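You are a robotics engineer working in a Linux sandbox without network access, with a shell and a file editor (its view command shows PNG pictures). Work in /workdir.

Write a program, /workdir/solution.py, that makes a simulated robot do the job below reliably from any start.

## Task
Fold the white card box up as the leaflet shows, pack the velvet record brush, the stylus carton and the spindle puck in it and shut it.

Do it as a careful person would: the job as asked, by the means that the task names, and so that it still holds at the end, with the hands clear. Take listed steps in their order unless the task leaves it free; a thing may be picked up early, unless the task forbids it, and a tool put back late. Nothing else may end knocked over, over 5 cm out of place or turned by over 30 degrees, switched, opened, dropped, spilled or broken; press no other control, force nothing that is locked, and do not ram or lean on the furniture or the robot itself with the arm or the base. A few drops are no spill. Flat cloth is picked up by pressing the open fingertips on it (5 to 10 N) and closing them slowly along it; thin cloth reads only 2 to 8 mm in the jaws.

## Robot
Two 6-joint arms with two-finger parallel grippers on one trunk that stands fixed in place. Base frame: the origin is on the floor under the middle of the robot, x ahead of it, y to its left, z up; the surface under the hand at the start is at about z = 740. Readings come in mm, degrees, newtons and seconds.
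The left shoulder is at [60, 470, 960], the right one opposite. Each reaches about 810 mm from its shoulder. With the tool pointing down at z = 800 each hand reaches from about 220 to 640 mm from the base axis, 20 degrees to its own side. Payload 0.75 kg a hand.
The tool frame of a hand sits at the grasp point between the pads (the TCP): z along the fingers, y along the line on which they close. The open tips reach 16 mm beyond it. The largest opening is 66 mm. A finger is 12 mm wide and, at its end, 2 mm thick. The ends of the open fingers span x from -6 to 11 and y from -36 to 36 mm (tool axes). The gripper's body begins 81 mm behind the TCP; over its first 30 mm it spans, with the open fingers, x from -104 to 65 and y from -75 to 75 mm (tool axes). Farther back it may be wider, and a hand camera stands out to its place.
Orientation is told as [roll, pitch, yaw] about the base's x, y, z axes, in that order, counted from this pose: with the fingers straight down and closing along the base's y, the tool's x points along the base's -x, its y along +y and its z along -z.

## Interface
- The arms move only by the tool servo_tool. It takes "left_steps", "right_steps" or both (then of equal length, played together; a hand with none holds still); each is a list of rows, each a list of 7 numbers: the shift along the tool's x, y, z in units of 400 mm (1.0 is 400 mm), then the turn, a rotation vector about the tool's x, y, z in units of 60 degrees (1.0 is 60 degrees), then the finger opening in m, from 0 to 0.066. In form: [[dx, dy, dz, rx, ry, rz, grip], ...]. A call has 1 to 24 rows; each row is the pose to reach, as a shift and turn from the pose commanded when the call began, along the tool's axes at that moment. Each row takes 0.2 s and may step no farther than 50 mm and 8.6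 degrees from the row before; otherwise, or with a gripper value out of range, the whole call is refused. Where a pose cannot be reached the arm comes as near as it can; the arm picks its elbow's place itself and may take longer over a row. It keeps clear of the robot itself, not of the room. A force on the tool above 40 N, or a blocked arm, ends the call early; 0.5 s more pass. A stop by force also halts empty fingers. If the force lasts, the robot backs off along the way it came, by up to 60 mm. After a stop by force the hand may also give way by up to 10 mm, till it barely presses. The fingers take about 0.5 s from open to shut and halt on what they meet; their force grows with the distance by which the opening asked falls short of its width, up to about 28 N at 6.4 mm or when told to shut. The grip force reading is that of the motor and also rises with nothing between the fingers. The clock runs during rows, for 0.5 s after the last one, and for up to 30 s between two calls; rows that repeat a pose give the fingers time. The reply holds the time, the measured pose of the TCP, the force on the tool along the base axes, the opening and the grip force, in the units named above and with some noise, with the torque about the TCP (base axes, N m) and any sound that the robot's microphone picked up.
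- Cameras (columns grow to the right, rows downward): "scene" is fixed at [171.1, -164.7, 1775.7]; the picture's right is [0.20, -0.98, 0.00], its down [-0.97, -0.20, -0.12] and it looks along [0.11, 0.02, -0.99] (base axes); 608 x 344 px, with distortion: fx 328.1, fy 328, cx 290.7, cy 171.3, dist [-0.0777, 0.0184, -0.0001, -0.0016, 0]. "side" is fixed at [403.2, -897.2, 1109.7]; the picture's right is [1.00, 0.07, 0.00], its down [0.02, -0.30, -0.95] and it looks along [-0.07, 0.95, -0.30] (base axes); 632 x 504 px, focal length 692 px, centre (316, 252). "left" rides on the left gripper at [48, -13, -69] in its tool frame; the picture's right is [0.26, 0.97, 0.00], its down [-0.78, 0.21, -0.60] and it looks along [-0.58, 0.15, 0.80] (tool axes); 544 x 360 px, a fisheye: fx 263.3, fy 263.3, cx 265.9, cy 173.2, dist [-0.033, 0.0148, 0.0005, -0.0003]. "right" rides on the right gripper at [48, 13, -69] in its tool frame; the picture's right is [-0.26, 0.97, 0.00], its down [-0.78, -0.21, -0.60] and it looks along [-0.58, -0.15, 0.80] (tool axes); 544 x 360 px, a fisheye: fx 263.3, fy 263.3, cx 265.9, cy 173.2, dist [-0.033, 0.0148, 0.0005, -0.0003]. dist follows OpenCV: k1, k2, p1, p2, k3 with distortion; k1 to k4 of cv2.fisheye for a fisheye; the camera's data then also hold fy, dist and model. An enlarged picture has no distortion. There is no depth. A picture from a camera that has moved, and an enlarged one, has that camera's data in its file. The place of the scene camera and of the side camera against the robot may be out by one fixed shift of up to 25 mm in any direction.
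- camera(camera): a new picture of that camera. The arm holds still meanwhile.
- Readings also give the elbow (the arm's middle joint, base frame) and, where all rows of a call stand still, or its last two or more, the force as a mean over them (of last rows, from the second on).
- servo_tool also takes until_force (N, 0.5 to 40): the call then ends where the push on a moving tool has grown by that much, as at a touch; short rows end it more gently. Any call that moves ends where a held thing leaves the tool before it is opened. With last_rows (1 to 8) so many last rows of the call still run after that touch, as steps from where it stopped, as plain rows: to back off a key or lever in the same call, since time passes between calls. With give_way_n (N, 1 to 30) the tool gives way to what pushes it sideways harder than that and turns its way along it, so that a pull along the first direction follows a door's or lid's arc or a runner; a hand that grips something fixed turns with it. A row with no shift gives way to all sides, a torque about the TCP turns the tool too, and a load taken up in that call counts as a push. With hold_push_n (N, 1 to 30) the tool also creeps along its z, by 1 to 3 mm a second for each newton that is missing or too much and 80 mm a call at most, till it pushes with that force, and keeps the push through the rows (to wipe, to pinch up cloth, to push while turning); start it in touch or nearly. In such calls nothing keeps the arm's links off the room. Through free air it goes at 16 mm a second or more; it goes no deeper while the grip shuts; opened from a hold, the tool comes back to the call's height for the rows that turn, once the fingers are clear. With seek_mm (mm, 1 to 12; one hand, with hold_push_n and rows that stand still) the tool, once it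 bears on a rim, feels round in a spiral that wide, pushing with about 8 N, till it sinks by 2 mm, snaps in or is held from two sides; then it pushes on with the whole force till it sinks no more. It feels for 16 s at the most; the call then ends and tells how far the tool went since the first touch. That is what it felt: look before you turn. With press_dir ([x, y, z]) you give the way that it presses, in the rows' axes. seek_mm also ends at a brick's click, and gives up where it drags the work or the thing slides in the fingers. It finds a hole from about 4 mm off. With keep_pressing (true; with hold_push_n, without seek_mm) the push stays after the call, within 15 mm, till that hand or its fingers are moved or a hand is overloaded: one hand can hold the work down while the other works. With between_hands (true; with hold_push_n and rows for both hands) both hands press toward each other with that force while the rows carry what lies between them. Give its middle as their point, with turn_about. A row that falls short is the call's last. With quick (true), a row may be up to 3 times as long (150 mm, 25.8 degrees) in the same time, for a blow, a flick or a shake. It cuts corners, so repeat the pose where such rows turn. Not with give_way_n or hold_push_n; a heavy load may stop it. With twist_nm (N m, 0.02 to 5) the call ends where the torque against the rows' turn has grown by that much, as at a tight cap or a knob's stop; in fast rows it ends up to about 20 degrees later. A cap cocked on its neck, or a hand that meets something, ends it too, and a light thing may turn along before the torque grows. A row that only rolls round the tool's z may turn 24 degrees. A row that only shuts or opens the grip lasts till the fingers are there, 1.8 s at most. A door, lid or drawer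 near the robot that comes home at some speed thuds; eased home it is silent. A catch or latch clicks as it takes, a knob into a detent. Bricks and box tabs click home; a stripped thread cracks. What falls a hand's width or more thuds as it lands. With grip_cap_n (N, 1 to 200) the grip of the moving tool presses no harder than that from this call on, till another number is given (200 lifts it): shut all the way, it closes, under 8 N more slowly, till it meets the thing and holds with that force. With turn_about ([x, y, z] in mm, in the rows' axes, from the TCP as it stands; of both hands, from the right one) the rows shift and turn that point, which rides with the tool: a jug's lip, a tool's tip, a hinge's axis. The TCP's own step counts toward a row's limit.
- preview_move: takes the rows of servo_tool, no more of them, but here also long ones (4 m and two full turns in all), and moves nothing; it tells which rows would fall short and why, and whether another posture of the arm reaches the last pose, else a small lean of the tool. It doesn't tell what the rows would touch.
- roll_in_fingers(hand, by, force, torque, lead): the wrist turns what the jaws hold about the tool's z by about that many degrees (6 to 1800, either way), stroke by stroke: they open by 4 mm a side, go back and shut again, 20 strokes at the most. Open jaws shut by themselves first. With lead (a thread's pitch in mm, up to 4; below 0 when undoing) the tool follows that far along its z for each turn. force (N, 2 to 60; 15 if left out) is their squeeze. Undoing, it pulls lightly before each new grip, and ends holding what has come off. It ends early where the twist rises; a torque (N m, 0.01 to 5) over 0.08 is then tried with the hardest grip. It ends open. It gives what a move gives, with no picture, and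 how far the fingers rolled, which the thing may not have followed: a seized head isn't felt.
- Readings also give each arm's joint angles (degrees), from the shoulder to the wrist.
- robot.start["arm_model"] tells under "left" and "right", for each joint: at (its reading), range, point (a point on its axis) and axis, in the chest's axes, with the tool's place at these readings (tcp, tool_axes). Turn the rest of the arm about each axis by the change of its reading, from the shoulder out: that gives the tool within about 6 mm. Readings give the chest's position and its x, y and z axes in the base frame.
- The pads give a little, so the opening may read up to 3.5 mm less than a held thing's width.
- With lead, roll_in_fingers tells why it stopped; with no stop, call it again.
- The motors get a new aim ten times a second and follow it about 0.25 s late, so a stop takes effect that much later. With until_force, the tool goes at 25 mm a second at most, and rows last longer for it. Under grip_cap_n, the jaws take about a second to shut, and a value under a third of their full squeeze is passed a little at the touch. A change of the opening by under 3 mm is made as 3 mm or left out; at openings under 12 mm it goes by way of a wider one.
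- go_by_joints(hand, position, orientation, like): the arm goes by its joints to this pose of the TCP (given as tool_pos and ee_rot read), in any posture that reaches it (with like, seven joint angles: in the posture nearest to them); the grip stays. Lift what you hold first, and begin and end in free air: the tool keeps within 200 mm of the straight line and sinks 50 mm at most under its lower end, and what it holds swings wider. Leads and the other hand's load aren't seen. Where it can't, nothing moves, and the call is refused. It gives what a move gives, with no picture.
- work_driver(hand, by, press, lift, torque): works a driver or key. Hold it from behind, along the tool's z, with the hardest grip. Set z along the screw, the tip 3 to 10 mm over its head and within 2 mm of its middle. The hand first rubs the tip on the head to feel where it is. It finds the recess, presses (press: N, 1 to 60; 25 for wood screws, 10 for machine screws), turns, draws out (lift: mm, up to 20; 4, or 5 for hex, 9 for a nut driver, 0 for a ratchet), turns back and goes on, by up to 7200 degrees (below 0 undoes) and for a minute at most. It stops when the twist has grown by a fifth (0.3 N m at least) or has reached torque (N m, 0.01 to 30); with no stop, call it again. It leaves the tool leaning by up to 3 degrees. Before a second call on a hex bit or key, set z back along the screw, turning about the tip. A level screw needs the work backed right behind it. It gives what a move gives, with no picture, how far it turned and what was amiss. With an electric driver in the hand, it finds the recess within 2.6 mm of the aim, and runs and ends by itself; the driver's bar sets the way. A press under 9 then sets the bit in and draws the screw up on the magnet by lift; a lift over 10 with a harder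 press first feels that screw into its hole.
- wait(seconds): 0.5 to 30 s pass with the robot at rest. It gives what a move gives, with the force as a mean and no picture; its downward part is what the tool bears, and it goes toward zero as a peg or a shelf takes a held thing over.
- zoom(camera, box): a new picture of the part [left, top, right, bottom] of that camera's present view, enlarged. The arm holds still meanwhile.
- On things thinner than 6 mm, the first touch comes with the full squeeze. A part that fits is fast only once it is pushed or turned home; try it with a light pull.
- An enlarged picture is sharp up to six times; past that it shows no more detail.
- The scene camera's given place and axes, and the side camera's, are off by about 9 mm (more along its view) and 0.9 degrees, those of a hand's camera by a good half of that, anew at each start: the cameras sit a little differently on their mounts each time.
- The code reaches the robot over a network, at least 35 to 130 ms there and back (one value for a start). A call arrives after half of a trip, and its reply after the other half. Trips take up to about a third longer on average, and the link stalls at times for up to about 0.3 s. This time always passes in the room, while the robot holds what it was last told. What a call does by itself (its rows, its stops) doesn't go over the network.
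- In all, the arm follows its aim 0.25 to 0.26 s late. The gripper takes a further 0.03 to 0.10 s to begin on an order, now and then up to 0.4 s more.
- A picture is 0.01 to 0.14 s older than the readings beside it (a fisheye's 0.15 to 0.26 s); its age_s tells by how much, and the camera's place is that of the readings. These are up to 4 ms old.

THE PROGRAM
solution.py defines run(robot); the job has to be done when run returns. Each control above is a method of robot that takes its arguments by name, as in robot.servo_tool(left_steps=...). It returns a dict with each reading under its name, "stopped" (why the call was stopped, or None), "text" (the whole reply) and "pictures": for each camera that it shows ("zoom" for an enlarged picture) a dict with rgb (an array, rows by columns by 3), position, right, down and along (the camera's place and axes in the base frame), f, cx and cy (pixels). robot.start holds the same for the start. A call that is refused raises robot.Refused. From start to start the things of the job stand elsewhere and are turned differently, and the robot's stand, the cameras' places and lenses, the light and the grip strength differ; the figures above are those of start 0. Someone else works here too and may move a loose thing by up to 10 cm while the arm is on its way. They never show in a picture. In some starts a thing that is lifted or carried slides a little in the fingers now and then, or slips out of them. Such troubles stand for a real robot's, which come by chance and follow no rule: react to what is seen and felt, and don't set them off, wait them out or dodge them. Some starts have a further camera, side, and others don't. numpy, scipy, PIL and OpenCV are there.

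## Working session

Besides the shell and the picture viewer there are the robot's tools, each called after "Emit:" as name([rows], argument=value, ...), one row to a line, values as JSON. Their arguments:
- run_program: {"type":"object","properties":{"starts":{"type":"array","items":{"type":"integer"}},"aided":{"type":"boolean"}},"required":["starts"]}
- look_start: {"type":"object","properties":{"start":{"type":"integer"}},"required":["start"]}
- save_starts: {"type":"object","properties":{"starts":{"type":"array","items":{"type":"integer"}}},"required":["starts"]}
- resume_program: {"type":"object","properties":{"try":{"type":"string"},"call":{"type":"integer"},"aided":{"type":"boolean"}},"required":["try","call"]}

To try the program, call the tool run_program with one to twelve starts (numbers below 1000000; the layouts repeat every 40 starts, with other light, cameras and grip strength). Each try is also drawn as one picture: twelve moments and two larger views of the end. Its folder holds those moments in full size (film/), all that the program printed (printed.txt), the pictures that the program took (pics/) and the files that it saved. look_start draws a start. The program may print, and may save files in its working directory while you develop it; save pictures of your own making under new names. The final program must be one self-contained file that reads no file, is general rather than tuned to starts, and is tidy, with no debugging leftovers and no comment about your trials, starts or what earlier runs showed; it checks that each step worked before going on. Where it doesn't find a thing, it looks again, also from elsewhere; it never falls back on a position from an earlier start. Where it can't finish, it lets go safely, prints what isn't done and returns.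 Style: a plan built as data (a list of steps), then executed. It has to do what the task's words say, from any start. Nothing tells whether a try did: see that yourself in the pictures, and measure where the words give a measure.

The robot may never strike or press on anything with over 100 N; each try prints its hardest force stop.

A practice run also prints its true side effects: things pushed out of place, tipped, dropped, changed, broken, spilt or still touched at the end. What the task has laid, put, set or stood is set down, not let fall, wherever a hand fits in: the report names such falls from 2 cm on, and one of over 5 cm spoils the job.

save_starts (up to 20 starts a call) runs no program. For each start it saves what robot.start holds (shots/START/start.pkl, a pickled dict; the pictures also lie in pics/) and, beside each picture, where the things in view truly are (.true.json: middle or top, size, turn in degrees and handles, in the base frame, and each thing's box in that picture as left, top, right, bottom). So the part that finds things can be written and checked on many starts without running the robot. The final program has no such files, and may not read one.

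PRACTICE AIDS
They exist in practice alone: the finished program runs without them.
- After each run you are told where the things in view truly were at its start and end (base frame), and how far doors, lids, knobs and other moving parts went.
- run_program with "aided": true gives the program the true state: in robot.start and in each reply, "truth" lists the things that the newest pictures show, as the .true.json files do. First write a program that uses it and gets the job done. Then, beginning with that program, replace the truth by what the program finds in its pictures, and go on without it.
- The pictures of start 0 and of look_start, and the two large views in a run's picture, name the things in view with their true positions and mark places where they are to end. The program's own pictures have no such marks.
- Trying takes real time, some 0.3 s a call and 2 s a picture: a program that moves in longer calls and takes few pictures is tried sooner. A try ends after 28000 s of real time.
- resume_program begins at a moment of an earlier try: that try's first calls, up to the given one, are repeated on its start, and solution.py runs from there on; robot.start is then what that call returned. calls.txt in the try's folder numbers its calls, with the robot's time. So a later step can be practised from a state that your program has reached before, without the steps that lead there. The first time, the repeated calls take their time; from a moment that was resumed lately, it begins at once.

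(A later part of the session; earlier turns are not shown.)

```bash
cd /workdir && cat src/a_head.py src/c_box.py src/h_station.py
```

```text
"""Folds the white card box, packs the brush, the carton and the puck into it and shuts it.

Lengths are in mm, angles in degrees and forces in newtons. The box frame has its origin on the table
under the middle of the box's floor, x toward the right side wall and y toward the lid.
"""
import re
from collections import Counter
from contextlib import suppress
from copy import deepcopy
from dataclasses import dataclass, replace
from functools import cached_property
from itertools import islice, product

import cv2
import numpy as np
from scipy.linalg import block_diag
from scipy.spatial.transform import Rotation

HANDS = ("left", "right")
TABLE = 740.0
X, Y, Z = np.eye(3)


class Trouble(Exception):
    """A step that could not be done."""


class NoGrip(Trouble):
    """An item that lies where the fingers cannot take it."""


# ---------------------------------------------------------------- geometry

def unit(v):
    v = np.asarray(v, float)
    return v / (np.linalg.norm(v, axis=-1, keepdims=True) + 1e-12)


def cosd(a):
    return np.cos(np.radians(a))


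def sind(a):
    return np.sin(np.radians(a))


def wrap(a, period=360.0):
    return (a + period / 2) % period - period / 2


def Rx(a):
    c, s = cosd(a), sind(a)
    return np.array([[1, 0, 0], [0, c, -s], [0, s, c]])


def Ry(a):
    c, s = cosd(a), sind(a)
    return np.array([[c, 0, s], [0, 1, 0], [-s, 0, c]])


def Rz(a):
    c, s = cosd(a), sind(a)
    return np.array([[c, -s, 0], [s, c, 0], [0, 0, 1]])


def turn(vector):
    """Rotation matrix of a rotation vector in degrees."""
    return cv2.Rodrigues(np.radians(np.asarray(vector, float)))[0]


def turn_of(R):
    """Rotation vector, in degrees, of a rotation matrix."""
    return np.degrees(Rotation.from_matrix(R).as_rotvec())


@dataclass
class Frame:
    origin: np.ndarray
    axes: np.ndarray

    def __call__(self, *point):
        """Base coordinates of a point, or of an array of points, given in this frame."""
        return np.asarray(point[0] if len(point) == 1 else point, float) @ self.axes.T + self.origin

    def local(self, point):
        return (np.asarray(point, float) - self.origin) @ self.axes

    def child(self, origin, axes):
        return Frame(self(origin), self.axes @ axes)


def on_table(x, y, yaw):
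    return Frame(np.array([x, y, TABLE]), Rz(yaw))


# ---------------------------------------------------------------- the box

CARD = 3.0
WALL_TOP = 56.3                                     # height of the rolled front wall


@dataclass
class Panel:
    """A panel of the flat blank: its parent, the middle of its crease, the way it points from there."""
    parent: str
    crease: tuple
    heading: float
    outline: list

    @cached_property
    def flat(self):
        """Frame of the crease on the flat blank: x across the panel, y along the crease, z to the inside."""
        return Frame(np.array([*self.crease, CARD / 2]), Rz(self.heading))

    @cached_property
    def corners(self):
        return self.flat.local([(x, y, CARD / 2) for x, y in self.outline])

    @cached_property
    def length(self):
        return self.corners[:, 0].max()


def mirrored(outline, sx=-1, sy=1):
    return [(sx * x, sy * y) for x, y in outline][::sx * sy]


def both_halves(outline):
    return outline + mirrored(outline)


SIDE = [(86.6, -79.1), (140, -79.1), (140, 79.1), (86.6, 79.1)]
EAR = [(89.8, 78.2), (137.8, 78.2), (137.8, 119), (127.7, 138.6), (89.8, 138.6)]
TAB = [(32, -196.5), (62.5, -196.5), (65, -193.4), (29.5, -193.4)]
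WING = [(82, 141.5), (92, 143.5), (101, 150), (109, 159), (118, 173.5), (127.3, 191), (127.3, 264.3), (82, 281.4)]
PANELS = {
    "floor": Panel(None, (0, 0), 0, both_halves([(86.6, -81.6), (86.6, 81.6)])),
    "right side": Panel("floor", (86.6, 0), 0, SIDE),
    "left side": Panel("floor", (-86.6, 0), 180, mirrored(SIDE)),
    "right back ear": Panel("right side", (113.8, 78.2), 90, EAR),
    "left back ear": Panel("left side", (-113.8, 78.2), 90, mirrored(EAR)),
    "right front ear": Panel("right side", (113.8, -78.2), -90, mirrored(EAR, 1, -1)),
    "left front ear": Panel("left side", (-113.8, -78.2), -90, mirrored(EAR, -1, -1)),
    "front wall": Panel("floor", (0, -81.6), -90, both_halves([(88, -134.8), (88, -81.6)])),
    "wall top": Panel("front wall", (0, -134.8), -90, both_halves([(84.2, -141.4), (84.2, -134.8)])),
    "inner wall": Panel("wall top", (0, -141.4), -90, both_halves([(81.2, -193.4), (84, -141.4)])),
    "right tab": Panel("inner wall", (47, -193.4), -90, TAB),
    "left tab": Panel("inner wall", (-47, -193.4), -90, mirrored(TAB)),
    "back wall": Panel("floor", (0, 81.6), 90, both_halves([(87, 81.6), (87, 134.6)])),
    "lid": Panel("back wall", (0, 134.6), 90, both_halves([(82.3, 134.6), (82.3, 288.8)])),
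    "right wing": Panel("lid", (82, 228), 0, WING),
    "left wing": Panel("lid", (-82, 228), 180, mirrored(WING)),
    "flap": Panel("lid", (0, 288.8), 90, both_halves([(77.3, 288.8), (65.8, 333.4)])),
}
CREASES = [name for name, panel in PANELS.items() if panel.parent and not name.endswith("tab")]


def carried_by(*names):
    """These panels and all that hang on them."""
    found = []
    for name, panel in PANELS.items():
        if name in names or panel.parent in found:
            found.append(name)
    return found


class Solid:
    """A panel as a convex slab with white faces and dark cut edges, and points along its rims."""

    def __init__(self, name):
        panel = PANELS[name]
        creases = [other.flat for other in PANELS.values() if other.parent == name] + [panel.flat] * bool(panel.parent)
        normals, limits, white, rims = [Z, -Z], [CARD / 2] * 2, [True] * 2, []
        for a, b in zip(panel.corners, np.roll(panel.corners, -1, 0)):
            along, length = unit(b - a), np.linalg.norm(b - a)
            folded = any(abs(crease.local(panel.flat((a + b) / 2))[0]) < 1.2 for crease in creases)
            normals.append(np.cross(along, Z))
            limits.append(normals[-1] @ a)
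            white.append(folded)
            for s in np.linspace(3, length - 3, int(length / 6) * (length > 8)):
                rims += [[*(a + along * s + Z * z), *along, 0.9 if folded else 0.4] for z in (CARD / 2, -CARD / 2)]
        self.normals, self.limits, self.white, self.rims = map(np.array, (normals, limits, white, rims))
        self.shade = 0.5 * (name == "lid")

    def strike(self, origin, rays, up, shut):
        """How far each ray goes before it meets the slab, and how light the card is there, from 0 to 1.

        The inside of a box that is nearly shut is dark, and so are faces that overhang; the tall lid is then half lit.
        """
        slope = rays @ self.normals.T
        far = (self.limits - self.normals @ origin) / np.where(slope == 0, 1e-12, slope)
        entry = np.where(slope < 0, far, -np.inf)
        meets = (entry.max(1) < np.where(slope >= 0, far, np.inf).min(1)) & (entry.max(1) > 0)
        light = self.white * np.where(self.normals @ up > -0.1, 1, self.shade)
        light[0] *= not shut
        return np.where(meets, entry.max(1), np.inf), light[entry.argmax(1)]


SOLIDS = {name: Solid(name) for name in PANELS}


class Box:
    """The box at a place (x, y, yaw) with its creases folded by the given angles."""

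    def __init__(self, place=(0, 0, 0), angle=()):
        self.place = np.array(place, float)
        self.angle = {**dict.fromkeys(PANELS, 0.0), **dict(angle)}
        self.frame = on_table(*place)
        self.panels = {}

    @property
    def gape(self):
        """How far the lid stands open."""
        return 180 - self.angle["back wall"] - self.angle["lid"]

    def folded(self, angle):
        return Box(self.place, {**self.angle, **angle})

    def moved(self, place):
        return Box(place, self.angle)

    def crease(self, name):
        """Frame of a panel's crease, with x where the panel would lie if it were not folded."""
        panel = PANELS[name]
        if not panel.parent:
            return self.frame.child(panel.flat.origin, panel.flat.axes)
        parent = PANELS[panel.parent].flat
        return self.panel(panel.parent).child(parent.local(panel.flat.origin), parent.axes.T @ panel.flat.axes)

    def panel(self, name):
        if name not in self.panels:
            self.panels[name] = self.crease(name).child(np.zeros(3), Ry(-self.angle[name]))
        return self.panels[name]

    def corners(self):
        return np.vstack([self.panel(name)(panel.corners) for name, panel in PANELS.items()])

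    def rims(self):
        return np.vstack([self.panel(name)(solid.rims[::2, :3]) for name, solid in SOLIDS.items()])

    def strike(self, origin, rays):
        """How far each ray goes before it meets the box, and how light the card is there."""
        nearest, light = np.full(len(rays), np.inf), np.zeros(len(rays))
        for name, solid in SOLIDS.items():
            panel = self.panel(name)
            far, there = solid.strike(panel.local(origin), rays @ panel.axes, panel.axes[2], self.gape < 38)
            light = np.where(far < nearest, there, light)
            nearest = np.minimum(far, nearest)
        return nearest, light



# ---------------------------------------------------------------- sliding the box to where the hands reach it

SIDE_STATION, MAIN_STATION = (408, 70, 3), (400, 2, 2)
STATIONS = np.array(list(product(range(340, 441, 4), range(-34, 111, 4), range(-9, 22, 3))), float)
FLAT_AREA = [(140, -139), (88, -197), (45, -275)]       # half widths and front ends, of the blank and the hand before it
WALLED_AREA = [(90, -100)]


def placed(places, points):
    """Where points given round a box at the origin lie for each of many places of the box."""
    c, s, (x, y, z) = cosd(places[:, 2:]), sind(places[:, 2:]), np.atleast_2d(points).T
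    return np.dstack([places[:, :1] + c * x - s * y, places[:, 1:2] + s * x + c * y, z + 0 * c])


def work_gap(job, places, points):
    """How far points keep out of the area that the work needs, for the worst of some places of the box."""
    local = np.array([on_table(*place).local(points) for place in places])
    area = WALLED_AREA if job.locked else FLAT_AREA
    return np.min([np.maximum(abs(local[..., 0]) - half, front - local[..., 1]) for half, front in area], axis=(0, 1))


def margins(job, steps, places):
    """How much room some steps have to spare with the box at each of the places."""
    box, room = job.box.moved((0, 0, 0)), job.room
    gaps = [room.leaflet_gap(placed(places, np.vstack([box.corners(), box.rims()[::3]]))).min(1) - 8,
            room.edge_gap(placed(places, box.frame(PANELS["floor"].corners))).min(1)]
    for hand, aim in (pose for step in steps for pose in step.poses(box)):
        gaps.append(job.leeway(hand, placed(places, aim.hull), placed(places, aim.wrist)[:, 0]))
    return np.min(gaps, axis=0)


def best_station(job, step):
    """The place for the box at which the step has most room, if it can be with the next ones too, and that room."""
    spare = margins(job, [step], STATIONS)
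    good = np.flatnonzero(spare >= min(spare.max() - 2, 7))
    ahead = margins(job, [later for later in PLAN[PLAN.index(step):] if later.station == step.station], STATIONS[good])
    off = np.linalg.norm((STATIONS[good] - step.station) * [1, 1, 2], axis=1)
    best = good[(np.minimum(spare[good], 12) + np.clip(ahead, -5, 10) - 0.1 * off).argmax()]
    return STATIONS[best], spare[best]


def in_the_way(job, item, places):
    packed = item.level and job.locked
    return not packed and work_gap(job, places, item.outline()).min() < 12


def park(job, item, places):
    """Set an item down within easy reach, clear of the box at all these places."""
    spots = np.array(list(product(range(270, 600, 15), range(-480, -120, 15), (0, 45, 90, 135))), float)
    moves = np.linalg.norm(spots[:, :2] - item.place[:2], axis=1)
    reach = np.linalg.norm(spots[:, :2] - SHOULDER["right"][:2], axis=1)
    foot, berth = (placed(spots, item.outline((0, 0, 0), room)) for room in ((0, 0), (8, 24)))
    gaps = [work_gap(job, places, foot).min(1) - 25, job.room.edge_gap(foot).min(1) - 12,
            job.room.leaflet_gap(berth).min(1) - 30]
    for another in job.items:
        if another is not item and another.place is not None:
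            edges = another.outline(room=(4, 12))[::2, :2]
            gaps.append(np.linalg.norm(berth[:, ::2, None, :2] - edges, axis=3).min((1, 2)) - 8)
            gaps.append(np.linalg.norm(spots[:, :2] - another.place[:2], axis=1) - 70)
    spare = np.min(gaps, axis=0)
    cost = moves + 1.5 * (np.maximum(350 - spots[:, 0], 0) + np.maximum(reach - 480, 0)) - 8 * np.minimum(spare, 15)
    ranked = (spots[i] for i in np.argsort(cost + 1000 * (spare < 0)) if spare[i] > -8 and moves[i] > 20)
    targets = list(islice((spot for spot in ranked if handy(job, item, spot, 10)), 40))
    if not targets:
        raise Trouble(f"there is no room to set the {item.name} aside")
    for _ in range(3):
        try:
            return move_item(job, item, targets)
        except NoGrip:
            drag(job, item, targets[0])


def slide_contacts(job, hand, target):
    """Aims at which the shut fingers can press on flat card and stay on it while the box goes to the target."""
    box, obstacles, found = job.box, job.obstacles(), []
    ends = [Box(place).frame for place in (box.place, target)]
    for name, y, wide in (("lid", 235, 55), ("lid", 175, 55), ("back wall", 108, 55), ("floor", 45, 45), ("floor", 0, 45),
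                          ("floor", -45, 45), ("front wall", -108, 60), ("inner wall", -168, 60)):
        if box.panel(name).axes[2, 2] < cosd(5) or box.panel(name).origin[2] > TABLE + 5:
            continue
        for x in (0, -wide, wide):
            points = [end(x, y, CARD) for end in ends]
            for lean in (0, 10, -10, 20, -20, 30):
                aims = [fingertip(point, leaning(hand, points[0], lean) @ DOWN) for point in points]
                if (all(job.possible(hand, aim, 3) and job.room.edge_gap(aim.point) > 12 for aim in aims)
                        and aims[0].gap(obstacles[obstacles[:, 2] > TABLE + 8]) > 6):
                    found.append((abs(lean) + abs(x) / 10, aims))
                    break
    return found


def slide(job, target):
    """Press on the card with both hands and slide it to the target; with one alone it cannot be turned."""
    arms, start = job.arms, job.box.place
    contacts = {hand: slide_contacts(job, hand, target) for hand in HANDS}
    choices = []
    for (cost, left), (more, right) in product(*contacts.values()):
        spread = left[0].point[1] - right[0].point[1]
        if spread > 100 and min(min(a.gap(b.hull), b.gap(a.hull)) for a, b in zip(left, right)) > 25:
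            choices.append((cost + more - 0.15 * min(spread, 300), {"left": left[0], "right": right[0]}))
    if not choices:
        target = np.r_[start[:2] + unit(target[:2] - start[:2]) * min(np.linalg.norm(target[:2] - start[:2]), 80), start[2]]
        choices = [(cost, {hand: aims[0]}) for hand in HANDS for cost, aims in slide_contacts(job, hand, target)]
    if not choices:
        raise Trouble("no hand can slide the box")
    aims = min(choices, key=lambda choice: choice[0])[1]
    for hand in HANDS:
        if hand in aims:
            job.hover(hand, aims[hand], 110)
        else:
            job.travel(hand, HOME[hand])
    job.look(*aims)
    if apart(start, job.box.place) > 15:
        raise Trouble("the box has been moved")
    for hand, aim in aims.items():
        job.press(hand, aim, 14)
    frames = [on_table(*place) for place in np.linspace(job.box.place, target, int(apart(start, target) / 7) + 2)]
    paths = {}
    for hand in aims:
        held = arms[hand].aim
        points = np.array([frame(frames[0].local(held.point)) for frame in frames])
        paths[hand] = [replace(held, point=point, push=held.push + 6 * unit(way))
                       for point, way in zip(points, np.gradient(points, axis=0))]
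    arms.move_both(paths, 20, rest=2)
    short = {hand: (path[-1].point - arms[hand].now(path[-1]).point) * [1, 1, 0] for hand, path in paths.items()}
    if max(map(np.linalg.norm, short.values())) > 2.5:
        arms.move_both({hand: [path[-1].moved(np.clip(short[hand], -15, 15))] for hand, path in paths.items()}, 4, rest=2)
    job.tracker.expect("place", target, (8, 8, 3))
    job.let_go(*aims)
    for hand in aims:
        job.hover(hand, arms[hand].aim, 130)
    job.look(*aims)


def bring(job, step):
    """Slide the box, if need be, to where the step can be done, and clear away what lies in the way."""
    for _ in range(6):
        here = job.box.place
        spare = margins(job, [step], here[None])[0] if apart(here, step.station) < 90 else -np.inf
        target, best = (here, spare) if spare >= 0 else best_station(job, step)
        stays = spare >= min(0, best - 4)
        places = [here] if stays else np.linspace(here, target, 6)
        blocking = [item for item in job.items if item.place is not None and in_the_way(job, item, places)]
        if blocking:
            job.travel("left", HOME["left"])
            park(job, blocking[0], [*places, MAIN_STATION])
        elif stays:
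            return
        else:
            slide(job, target)
    raise Trouble("the box does not get to where the hands reach it")


class MakeRoom(Step):
    """Set aside what lies where the blank is to be folded, or where the hand could not take it upright later."""

    title = "make room for folding"

    def places(self, job):
        stations = [best_station(job, next(step for step in PLAN if step.station == station))[0]
                    for station in (SIDE_STATION, MAIN_STATION)]
        return [*np.linspace(job.box.place, stations[0], 6), *stations]

    def awkward(self, job):
        places = self.places(job)
        return [item for item in job.items if in_the_way(job, item, places) or not handy(job, item, item.place, 3)]

    def done(self, job):
        return all(item.place is not None for item in job.items) and not self.awkward(job)

    def do(self, job):
        overview = take_stock(job)
        for item in job.items:
            spot(job, item, overview)
        for item in sorted(self.awkward(job), key=lambda item: item.place[1]):
            park(job, item, self.places(job))
```

```bash
cd /workdir && cat src/f_job.py
```

```text
# ---------------------------------------------------------------- looking and moving about

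HOME = {"left": Aim(np.array([330.0, 430, 990]), DOWN, WIDE), "right": Aim(np.array([330.0, -430, 990]), DOWN, WIDE)}
MIDWAY = {hand: replace(HOME[hand], point=HOME[hand].point * [0.9, 0.15, 1]) for hand in HANDS}
CAMERA = {"left": Frame(np.array([48.0, -13, -69]), unit([-0.52, 0.13, 0.85])),
          "right": Frame(np.array([48.0, 13, -69]), unit([-0.52, -0.13, 0.85]))}
# searches for the box, as passes of (reach, swing, step)
IN_PLACE, NEAR_BY, FAR_OFF = [(0, 0, 1)], [(18, 6, 3)], [(120, 24, 8), (12, 5, 3)]
ANYWHERE, ANY_WAY_ROUND = [(260, 56, 10), (16, 6, 4)], [(260, 180, 12), (16, 6, 4)]
UNSURE = [[], [(120, 18, 8)]]
# windows, in pixels, within which a camera that is not yet calibrated may show an edge
ROUGH, ROUGHER = (12, 7, 4, 3, 3), (36, 24, 15, 9, 5, 3, 3)


def other(hand):
    return HANDS[hand == "left"]


def fingertip(point, axes, span=0.0):
    """The fingers with their lowest corner at a point."""
    return Aim(point, axes, span, corner=float(np.clip(-axes[2, 0] * 30, -1, 1)))


def leaning(hand, point, lean):
    """A turn that leans a tool at this point back toward its shoulder."""
    return turn(np.cross(unit((point - SHOULDER[hand]) * [1, 1, 0]), Z) * lean)


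def gaze(hand, target, axes, distance):
    """The aim from which the hand's camera has the target between its open fingers."""
    return Aim(target - axes @ (CAMERA[hand].origin + CAMERA[hand].axes * distance - TIP), axes, WIDE)


def lookout(hand, box):
    """Where a hand that has nothing else to do watches the box from."""
    frame = on_table(*np.clip(box.place, (330, -30, 0), (410, 110, 0)))
    if hand == "right":
        return Aim(frame(0, -270, 150), Rz(90) @ DOWN, WIDE)
    return Aim(frame(0, 310, 245), Rz(-90) @ DOWN, WIDE)


def apart(place, another):
    """By how much two places differ, at about a hand's breadth from their middle."""
    return np.linalg.norm((np.asarray(place) - another) * [1, 1, 1.5])


class Job:
    """The robot with all that it has found out."""

    def __init__(self, robot):
        self.robot = robot
        self.arms = Arms(robot)
        self.tracker = Tracker()
        self.items = make_items()
        self.room = None
        self.calibrated = set()
        self.locked = set()             # creases that the front wall holds fast
        self.bends = Counter()          # how often each crease has been bent as far as the fingers take it

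    @property
    def box(self):
        return self.tracker.box

    @property
    def ready(self):
        return self.calibrated == set(HANDS)

    def enough(self, crease, angle):
        """The angle at which a crease counts as folded: a little less once further bending has not helped."""
        return angle - 2 * np.clip(self.bends[crease] - 1, 0, 2)

    def trust(self, tracker):
        self.tracker = tracker
        for hand in HANDS:
            self.arms[hand].offsets = tracker.offsets(hand)

    def shoot(self, camera):
        picture = self.robot.camera(camera=camera)["pictures"][camera]
        view = View(camera, picture, self.arms[camera].q if camera in HANDS else None)
        self.tracker.aim_view(view)
        if camera not in HANDS:
            view.behind_arms = view.silhouette([body for hand in HANDS for body in self.arms[hand].bodies()], 6)
        return view

    def overview(self):
        """The table as the scene camera shows it; each arm swings aside for a picture of what it hides."""
        self.go_home()
        view = self.shoot("scene")
        for hand in HANDS:
            self.travel(hand, MIDWAY[hand])
            view = view.filled_from(self.shoot("scene"))
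            self.travel(hand, HOME[hand])
        return view

    def chart_room(self, overview):
        """Where the scene camera stands off to one side, the left hand looks at the leaflet instead."""
        front = overview
        if abs(overview.frame.origin[1]) > 400:
            self.travel("left", MIDWAY["left"])
            self.match([self.shoot("left")], (), UNSURE, ROUGH if self.ready else ROUGHER)
            self.travel("left", replace(MIDWAY["left"], axes=Ry(-38) @ DOWN))
            front = self.shoot("left")
            self.go_home()
        self.room = Room(overview, front, self.box)

    def match(self, views, ranges, searches, windows=(7, 4, 3, 3)):
        """Fit the box to the views, after ever wider searches for its place. Returns whether it fits.

        Each of the ranges names creases that have moved, with the least and the most that their angles may be.
        Rims do not show against a pale background, so a poorer fit will do where the box has stayed in place.
        """
        moved = carried_by(*(name for group in ranges for name in group))
        best, most = None, 45
        for search in searches:
            trial = deepcopy(self.tracker)
            for name in CREASES:
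                trial.loosen(name, 1.5 * (abs(self.box.angle[name]) > 4 and name not in self.locked))
            for reach, swing, step in search:
                trial.hunt(views, reach, swing, step, [name for name in PANELS if name not in moved])
            for group in ranges:
                trial.scan(views, group)
            panel, fits, bold = trial.fit(views, windows)
            if fits.sum() < most or any((fits[bold & (panel == name)] - 0.45).sum() <= -4 for name in moved):
                continue
            share = fits[bold].sum() / max(bold.sum(), 25)
            if share > 0.7:
                best = trial
                break
            if share > 0.55 and self.ready and apart(trial.box.place, self.box.place) < 7:
                best, most = trial, fits.sum()
        if best:
            self.trust(best)
        return best is not None

    def look(self, *hands, ranges=(), held=False):
        """Find the box, and the angles of some creases within their ranges, with the hands' cameras."""
        views = [self.shoot(hand) for hand in hands]
        if not self.match(views, ranges, [IN_PLACE] * held + [NEAR_BY, FAR_OFF]):
            raise Trouble("the box is not seen where it should be")
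        return views

    def watch(self, *hands):
        for hand in hands:
            self.travel(hand, lookout(hand, self.box))

    def look_again(self, ranges=()):
        """Find the box from the lookouts, if need be after a search of the whole table."""
        self.watch(*HANDS)
        with suppress(Trouble):
            return self.look(*HANDS, ranges=ranges)
        self.match([self.overview()], ranges, [FAR_OFF, ANYWHERE, ANY_WAY_ROUND])
        self.watch(*HANDS)
        return self.look(*HANDS, ranges=ranges)

    def obstacles(self, but=None):
        """Points on the box and on the things that lie about."""
        tops = [item.outline() + Z * (item.level + item.size[2])
                for item in self.items if item is not but and item.place is not None]
        return np.vstack([self.box.rims(), *tops])

    def leeway(self, hand, hull, wrist):
        """How far a hand stays within its reach, off the robot and off the leaflet; also for many poses at once."""
        below = np.maximum(PLATE_BOTTOM - hull[..., 2], 0)
        plate = np.maximum(hull[..., 0] + below / 2 - PLATE_FRONT, hull[..., 2] - PLATE_TOP) - 25
        pillar = np.linalg.norm((hull - SHOULDER[hand])[..., :2], axis=-1) - 150
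        return np.minimum(reach_to_spare(hand, wrist), np.min([plate, pillar, self.room.leaflet_gap(hull) - 8], axis=0).min(-1))

    def possible(self, hand, aim, spare=0.0):
        if self.leeway(hand, aim.hull, aim.wrist) < spare or aim.hull[2:, 2].min() < TABLE + 20:
            return False
        q = self.arms[hand].solve(aim)
        return q is not None and q[4] > 12

    def travel(self, hand, aim):
        """Go up, across and down to an aim in free air, no higher than what stands in the way asks for."""
        arm = self.arms[hand]
        if arm.adrift and arm.tool(TIP)[2] > TABLE + 75:
            self.arms.anchor(hand)
        start = arm.aim.seen_as(aim)
        if np.linalg.norm(start.point - aim.point) + np.linalg.norm(turn_of(start.axes.T @ aim.axes)) < 1:
            return
        obstacles = self.obstacles() if self.room else np.zeros((0, 3))

        def clear(q):
            tool = forward(hand, q + arm.offsets)
            pose = Aim(tool(TIP), tool.axes, aim.span)
            return (pose.hull[:, 2].min() > TABLE + 30 and pose.gap(obstacles) > 10
                    and (not self.room or self.leeway(hand, pose.hull, pose.wrist) > -8))

        for height in TABLE + np.array([40, 80, 120, 160, 210, 260]):
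            up, over = arm.lifted(arm.aim, height), arm.lifted(aim, height)
            across = arm.sweep(up, over)
            if all(clear(q) for q, _ in across):
                down = arm.line([aim], 25, 6, over) if np.linalg.norm(over.point - aim.point) > 1 else []
                return self.arms.fly(hand, arm.line([up], 25, 6) + across + down)
        raise Trouble(f"the {hand} hand finds no way to {aim.point.round()}")

    def go_home(self):
        for hand in HANDS:
            self.travel(hand, HOME[hand])

    def hover(self, hand, aim, height=95.0):
        """Go high over an aim, and open the fingers so that the camera sees past them."""
        self.travel(hand, self.arms[hand].lifted(Aim(aim.tool(TIP), aim.axes, WIDE), TABLE + height))

    def approach(self, hand, aim, *watchers, height=95.0):
        """Go over an aim, and make sure that the box has stayed where it was."""
        before, start = self.box.place, self.arms[hand].tool.origin
        self.hover(hand, aim, height)
        if np.linalg.norm(self.arms[hand].tool.origin - start) > 45:
            self.look(hand, *watchers)
        if apart(before, self.box.place) > 15:
            raise Trouble("the box has been moved")

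    def press(self, hand, aim, force, flat=True):
        """Come straight down on the aim and press there; flat: on card that lies on the table."""
        arms, arm = self.arms, self.arms[hand]
        self.travel(hand, aim.moved(6 * Z))
        arms.settle(hand)
        arms.move(hand, aim, aim.moved(0, push=-force * Z), step=3)
        if abs(arm.now(aim).point[2] - aim.point[2]) > 5:
            raise Trouble(f"the {hand} hand has not come down on what it should press")
        if flat:
            self.tracker.touch(hand, arm.q, aim.offset, aim.point[2])
            self.trust(self.tracker)
        arm.adopt()

    def let_go(self, *hands, shifts=(25 * Z,)):
        """Ease the push of the hands and take them away."""
        eased = {hand: self.arms[hand].aim.moved(0, push=np.zeros(3)) for hand in hands}
        self.arms.move_both({hand: [aim, *map(aim.moved, shifts)] for hand, aim in eased.items()}, 15)
        for hand in hands:
            self.arms[hand].bias[:] = 0

    def withdraw(self, hand):
        """Whatever a hand was at: open fingers let go and rise, shut ones are drawn back first."""
        arm = self.arms[hand]
        arm.bias[:] = 0
        now = arm.now()
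        if now.point[2] < TABLE + 140:
            if now.span < 3:
                aims = [now, arm.lifted(now.moved(-30 * now.axes[:, 2]), 0)]
            else:
                lower = now.seen_as(replace(now, finger=-np.clip(10 * now.axes[2, 1], -1, 1)))
                aims = [replace(lower, span=min(now.span + 12, WIDE))] * 3
            with suppress(Trouble):
                self.arms.move(hand, *aims, arm.lifted(aims[-1], TABLE + 100), step=12, grip_cap_n=200)

    def recover(self):
        for hand in sorted(HANDS, key=lambda hand: -self.arms[hand].aim.push[2]):
            self.withdraw(hand)


# ---------------------------------------------------------------- steps, and the first of them

class Step:
    """A step of the plan. It is tried until done() holds, with the box where the hands can take up its poses()."""

    title = ""
    station = None      # where the box lies best for it
    ranges = ()         # the creases that it moves, with the angles at which a try that breaks off may leave them

    def poses(self, box):
        """The poses, as (hand, aim), that the step takes up round a box."""
        return []

    def done(self, job):
        raise NotImplementedError

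    def do(self, job):
        raise NotImplementedError


class Survey(Step):
    title = "find the blank, the table's edges and the leaflet"

    def done(self, job):
        return job.room is not None

    def hand_finds(self, job, hand):
        job.travel(hand, gaze(hand, job.box.frame.origin, Rz(90 if hand == "right" else -90) @ DOWN, 400))
        view = job.shoot(hand)
        job.go_home()
        return job.match([view], (), [ANYWHERE, ANY_WAY_ROUND], ROUGHER)

    def do(self, job):
        view = job.overview()
        job.tracker.expect("place", (380, 110, 0), (300, 300, 90))
        if not (job.match([view], (), [ANYWHERE, ANY_WAY_ROUND], ROUGH) or any(self.hand_finds(job, hand) for hand in HANDS)):
            raise Trouble("the blank is not seen")
        job.tracker.expect("scene", 0, [16] * 3 + [0.8] * 3)
        job.tracker.loosen("place", (22, 22, 1.5))
        job.tracker.aim_view(view)
        job.chart_room(view)


@dataclass
class Calibrate(Step):
    """Learn the errors of an arm's joints and of its camera from varied views of the flat blank."""
    hand: str

    @property
    def title(self):
        return f"calibrate the {self.hand} hand"

    def done(self, job):
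        return self.hand in job.calibrated

    def options(self, job):
        hand, side, leans = self.hand, 1 if self.hand == "left" else -1, (-30, 0, 30)
        for y, yaw, rx, ry, far in product(30 + side * np.array([0, 130, 260]), range(-135, 136, 45), leans, leans, (250, 330, 430)):
            aim = gaze(hand, job.box.frame(0, y, 0), turn([rx, ry, 0]) @ Rz(yaw) @ DOWN, far)
            steep = (aim.axes @ CAMERA[hand].axes)[2] < -0.6
            free = (aim.hull.min(0) > [PLATE_FRONT + 40, -np.inf, TABLE + 85]).all() and aim.point[1] * side > -150
            if steep and free and job.possible(hand, aim, 20):
                yield job.arms[hand].solve(aim) * [2, 2, 2, 1, 1, 0.4], far, aim

    def do(self, job):
        hand, options, tried, good = self.hand, list(self.options(job)), [], 0

        def worth(option):
            posture, far, aim = option
            if not tried:
                return -abs(far - 330) - 400 * (1 + aim.axes[2, 2]) - 0.3 * np.linalg.norm(aim.point - HOME[hand].point)
            return min(np.linalg.norm(posture - old) for old in tried) - 0.2 * far

        job.go_home()
        while good < 6 and len(tried) < min(10, len(options)):
            posture, _, aim = max(options, key=worth)
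            tried.append(posture)
            with suppress(Trouble):
                job.travel(hand, aim)
                good += job.match([job.shoot(hand)], (), UNSURE, ROUGHER if good < 3 else ROUGH)
        job.go_home()
        if good < 3:
            raise Trouble(f"the {hand} hand's camera does not make out the blank")
        job.calibrated.add(hand)
```

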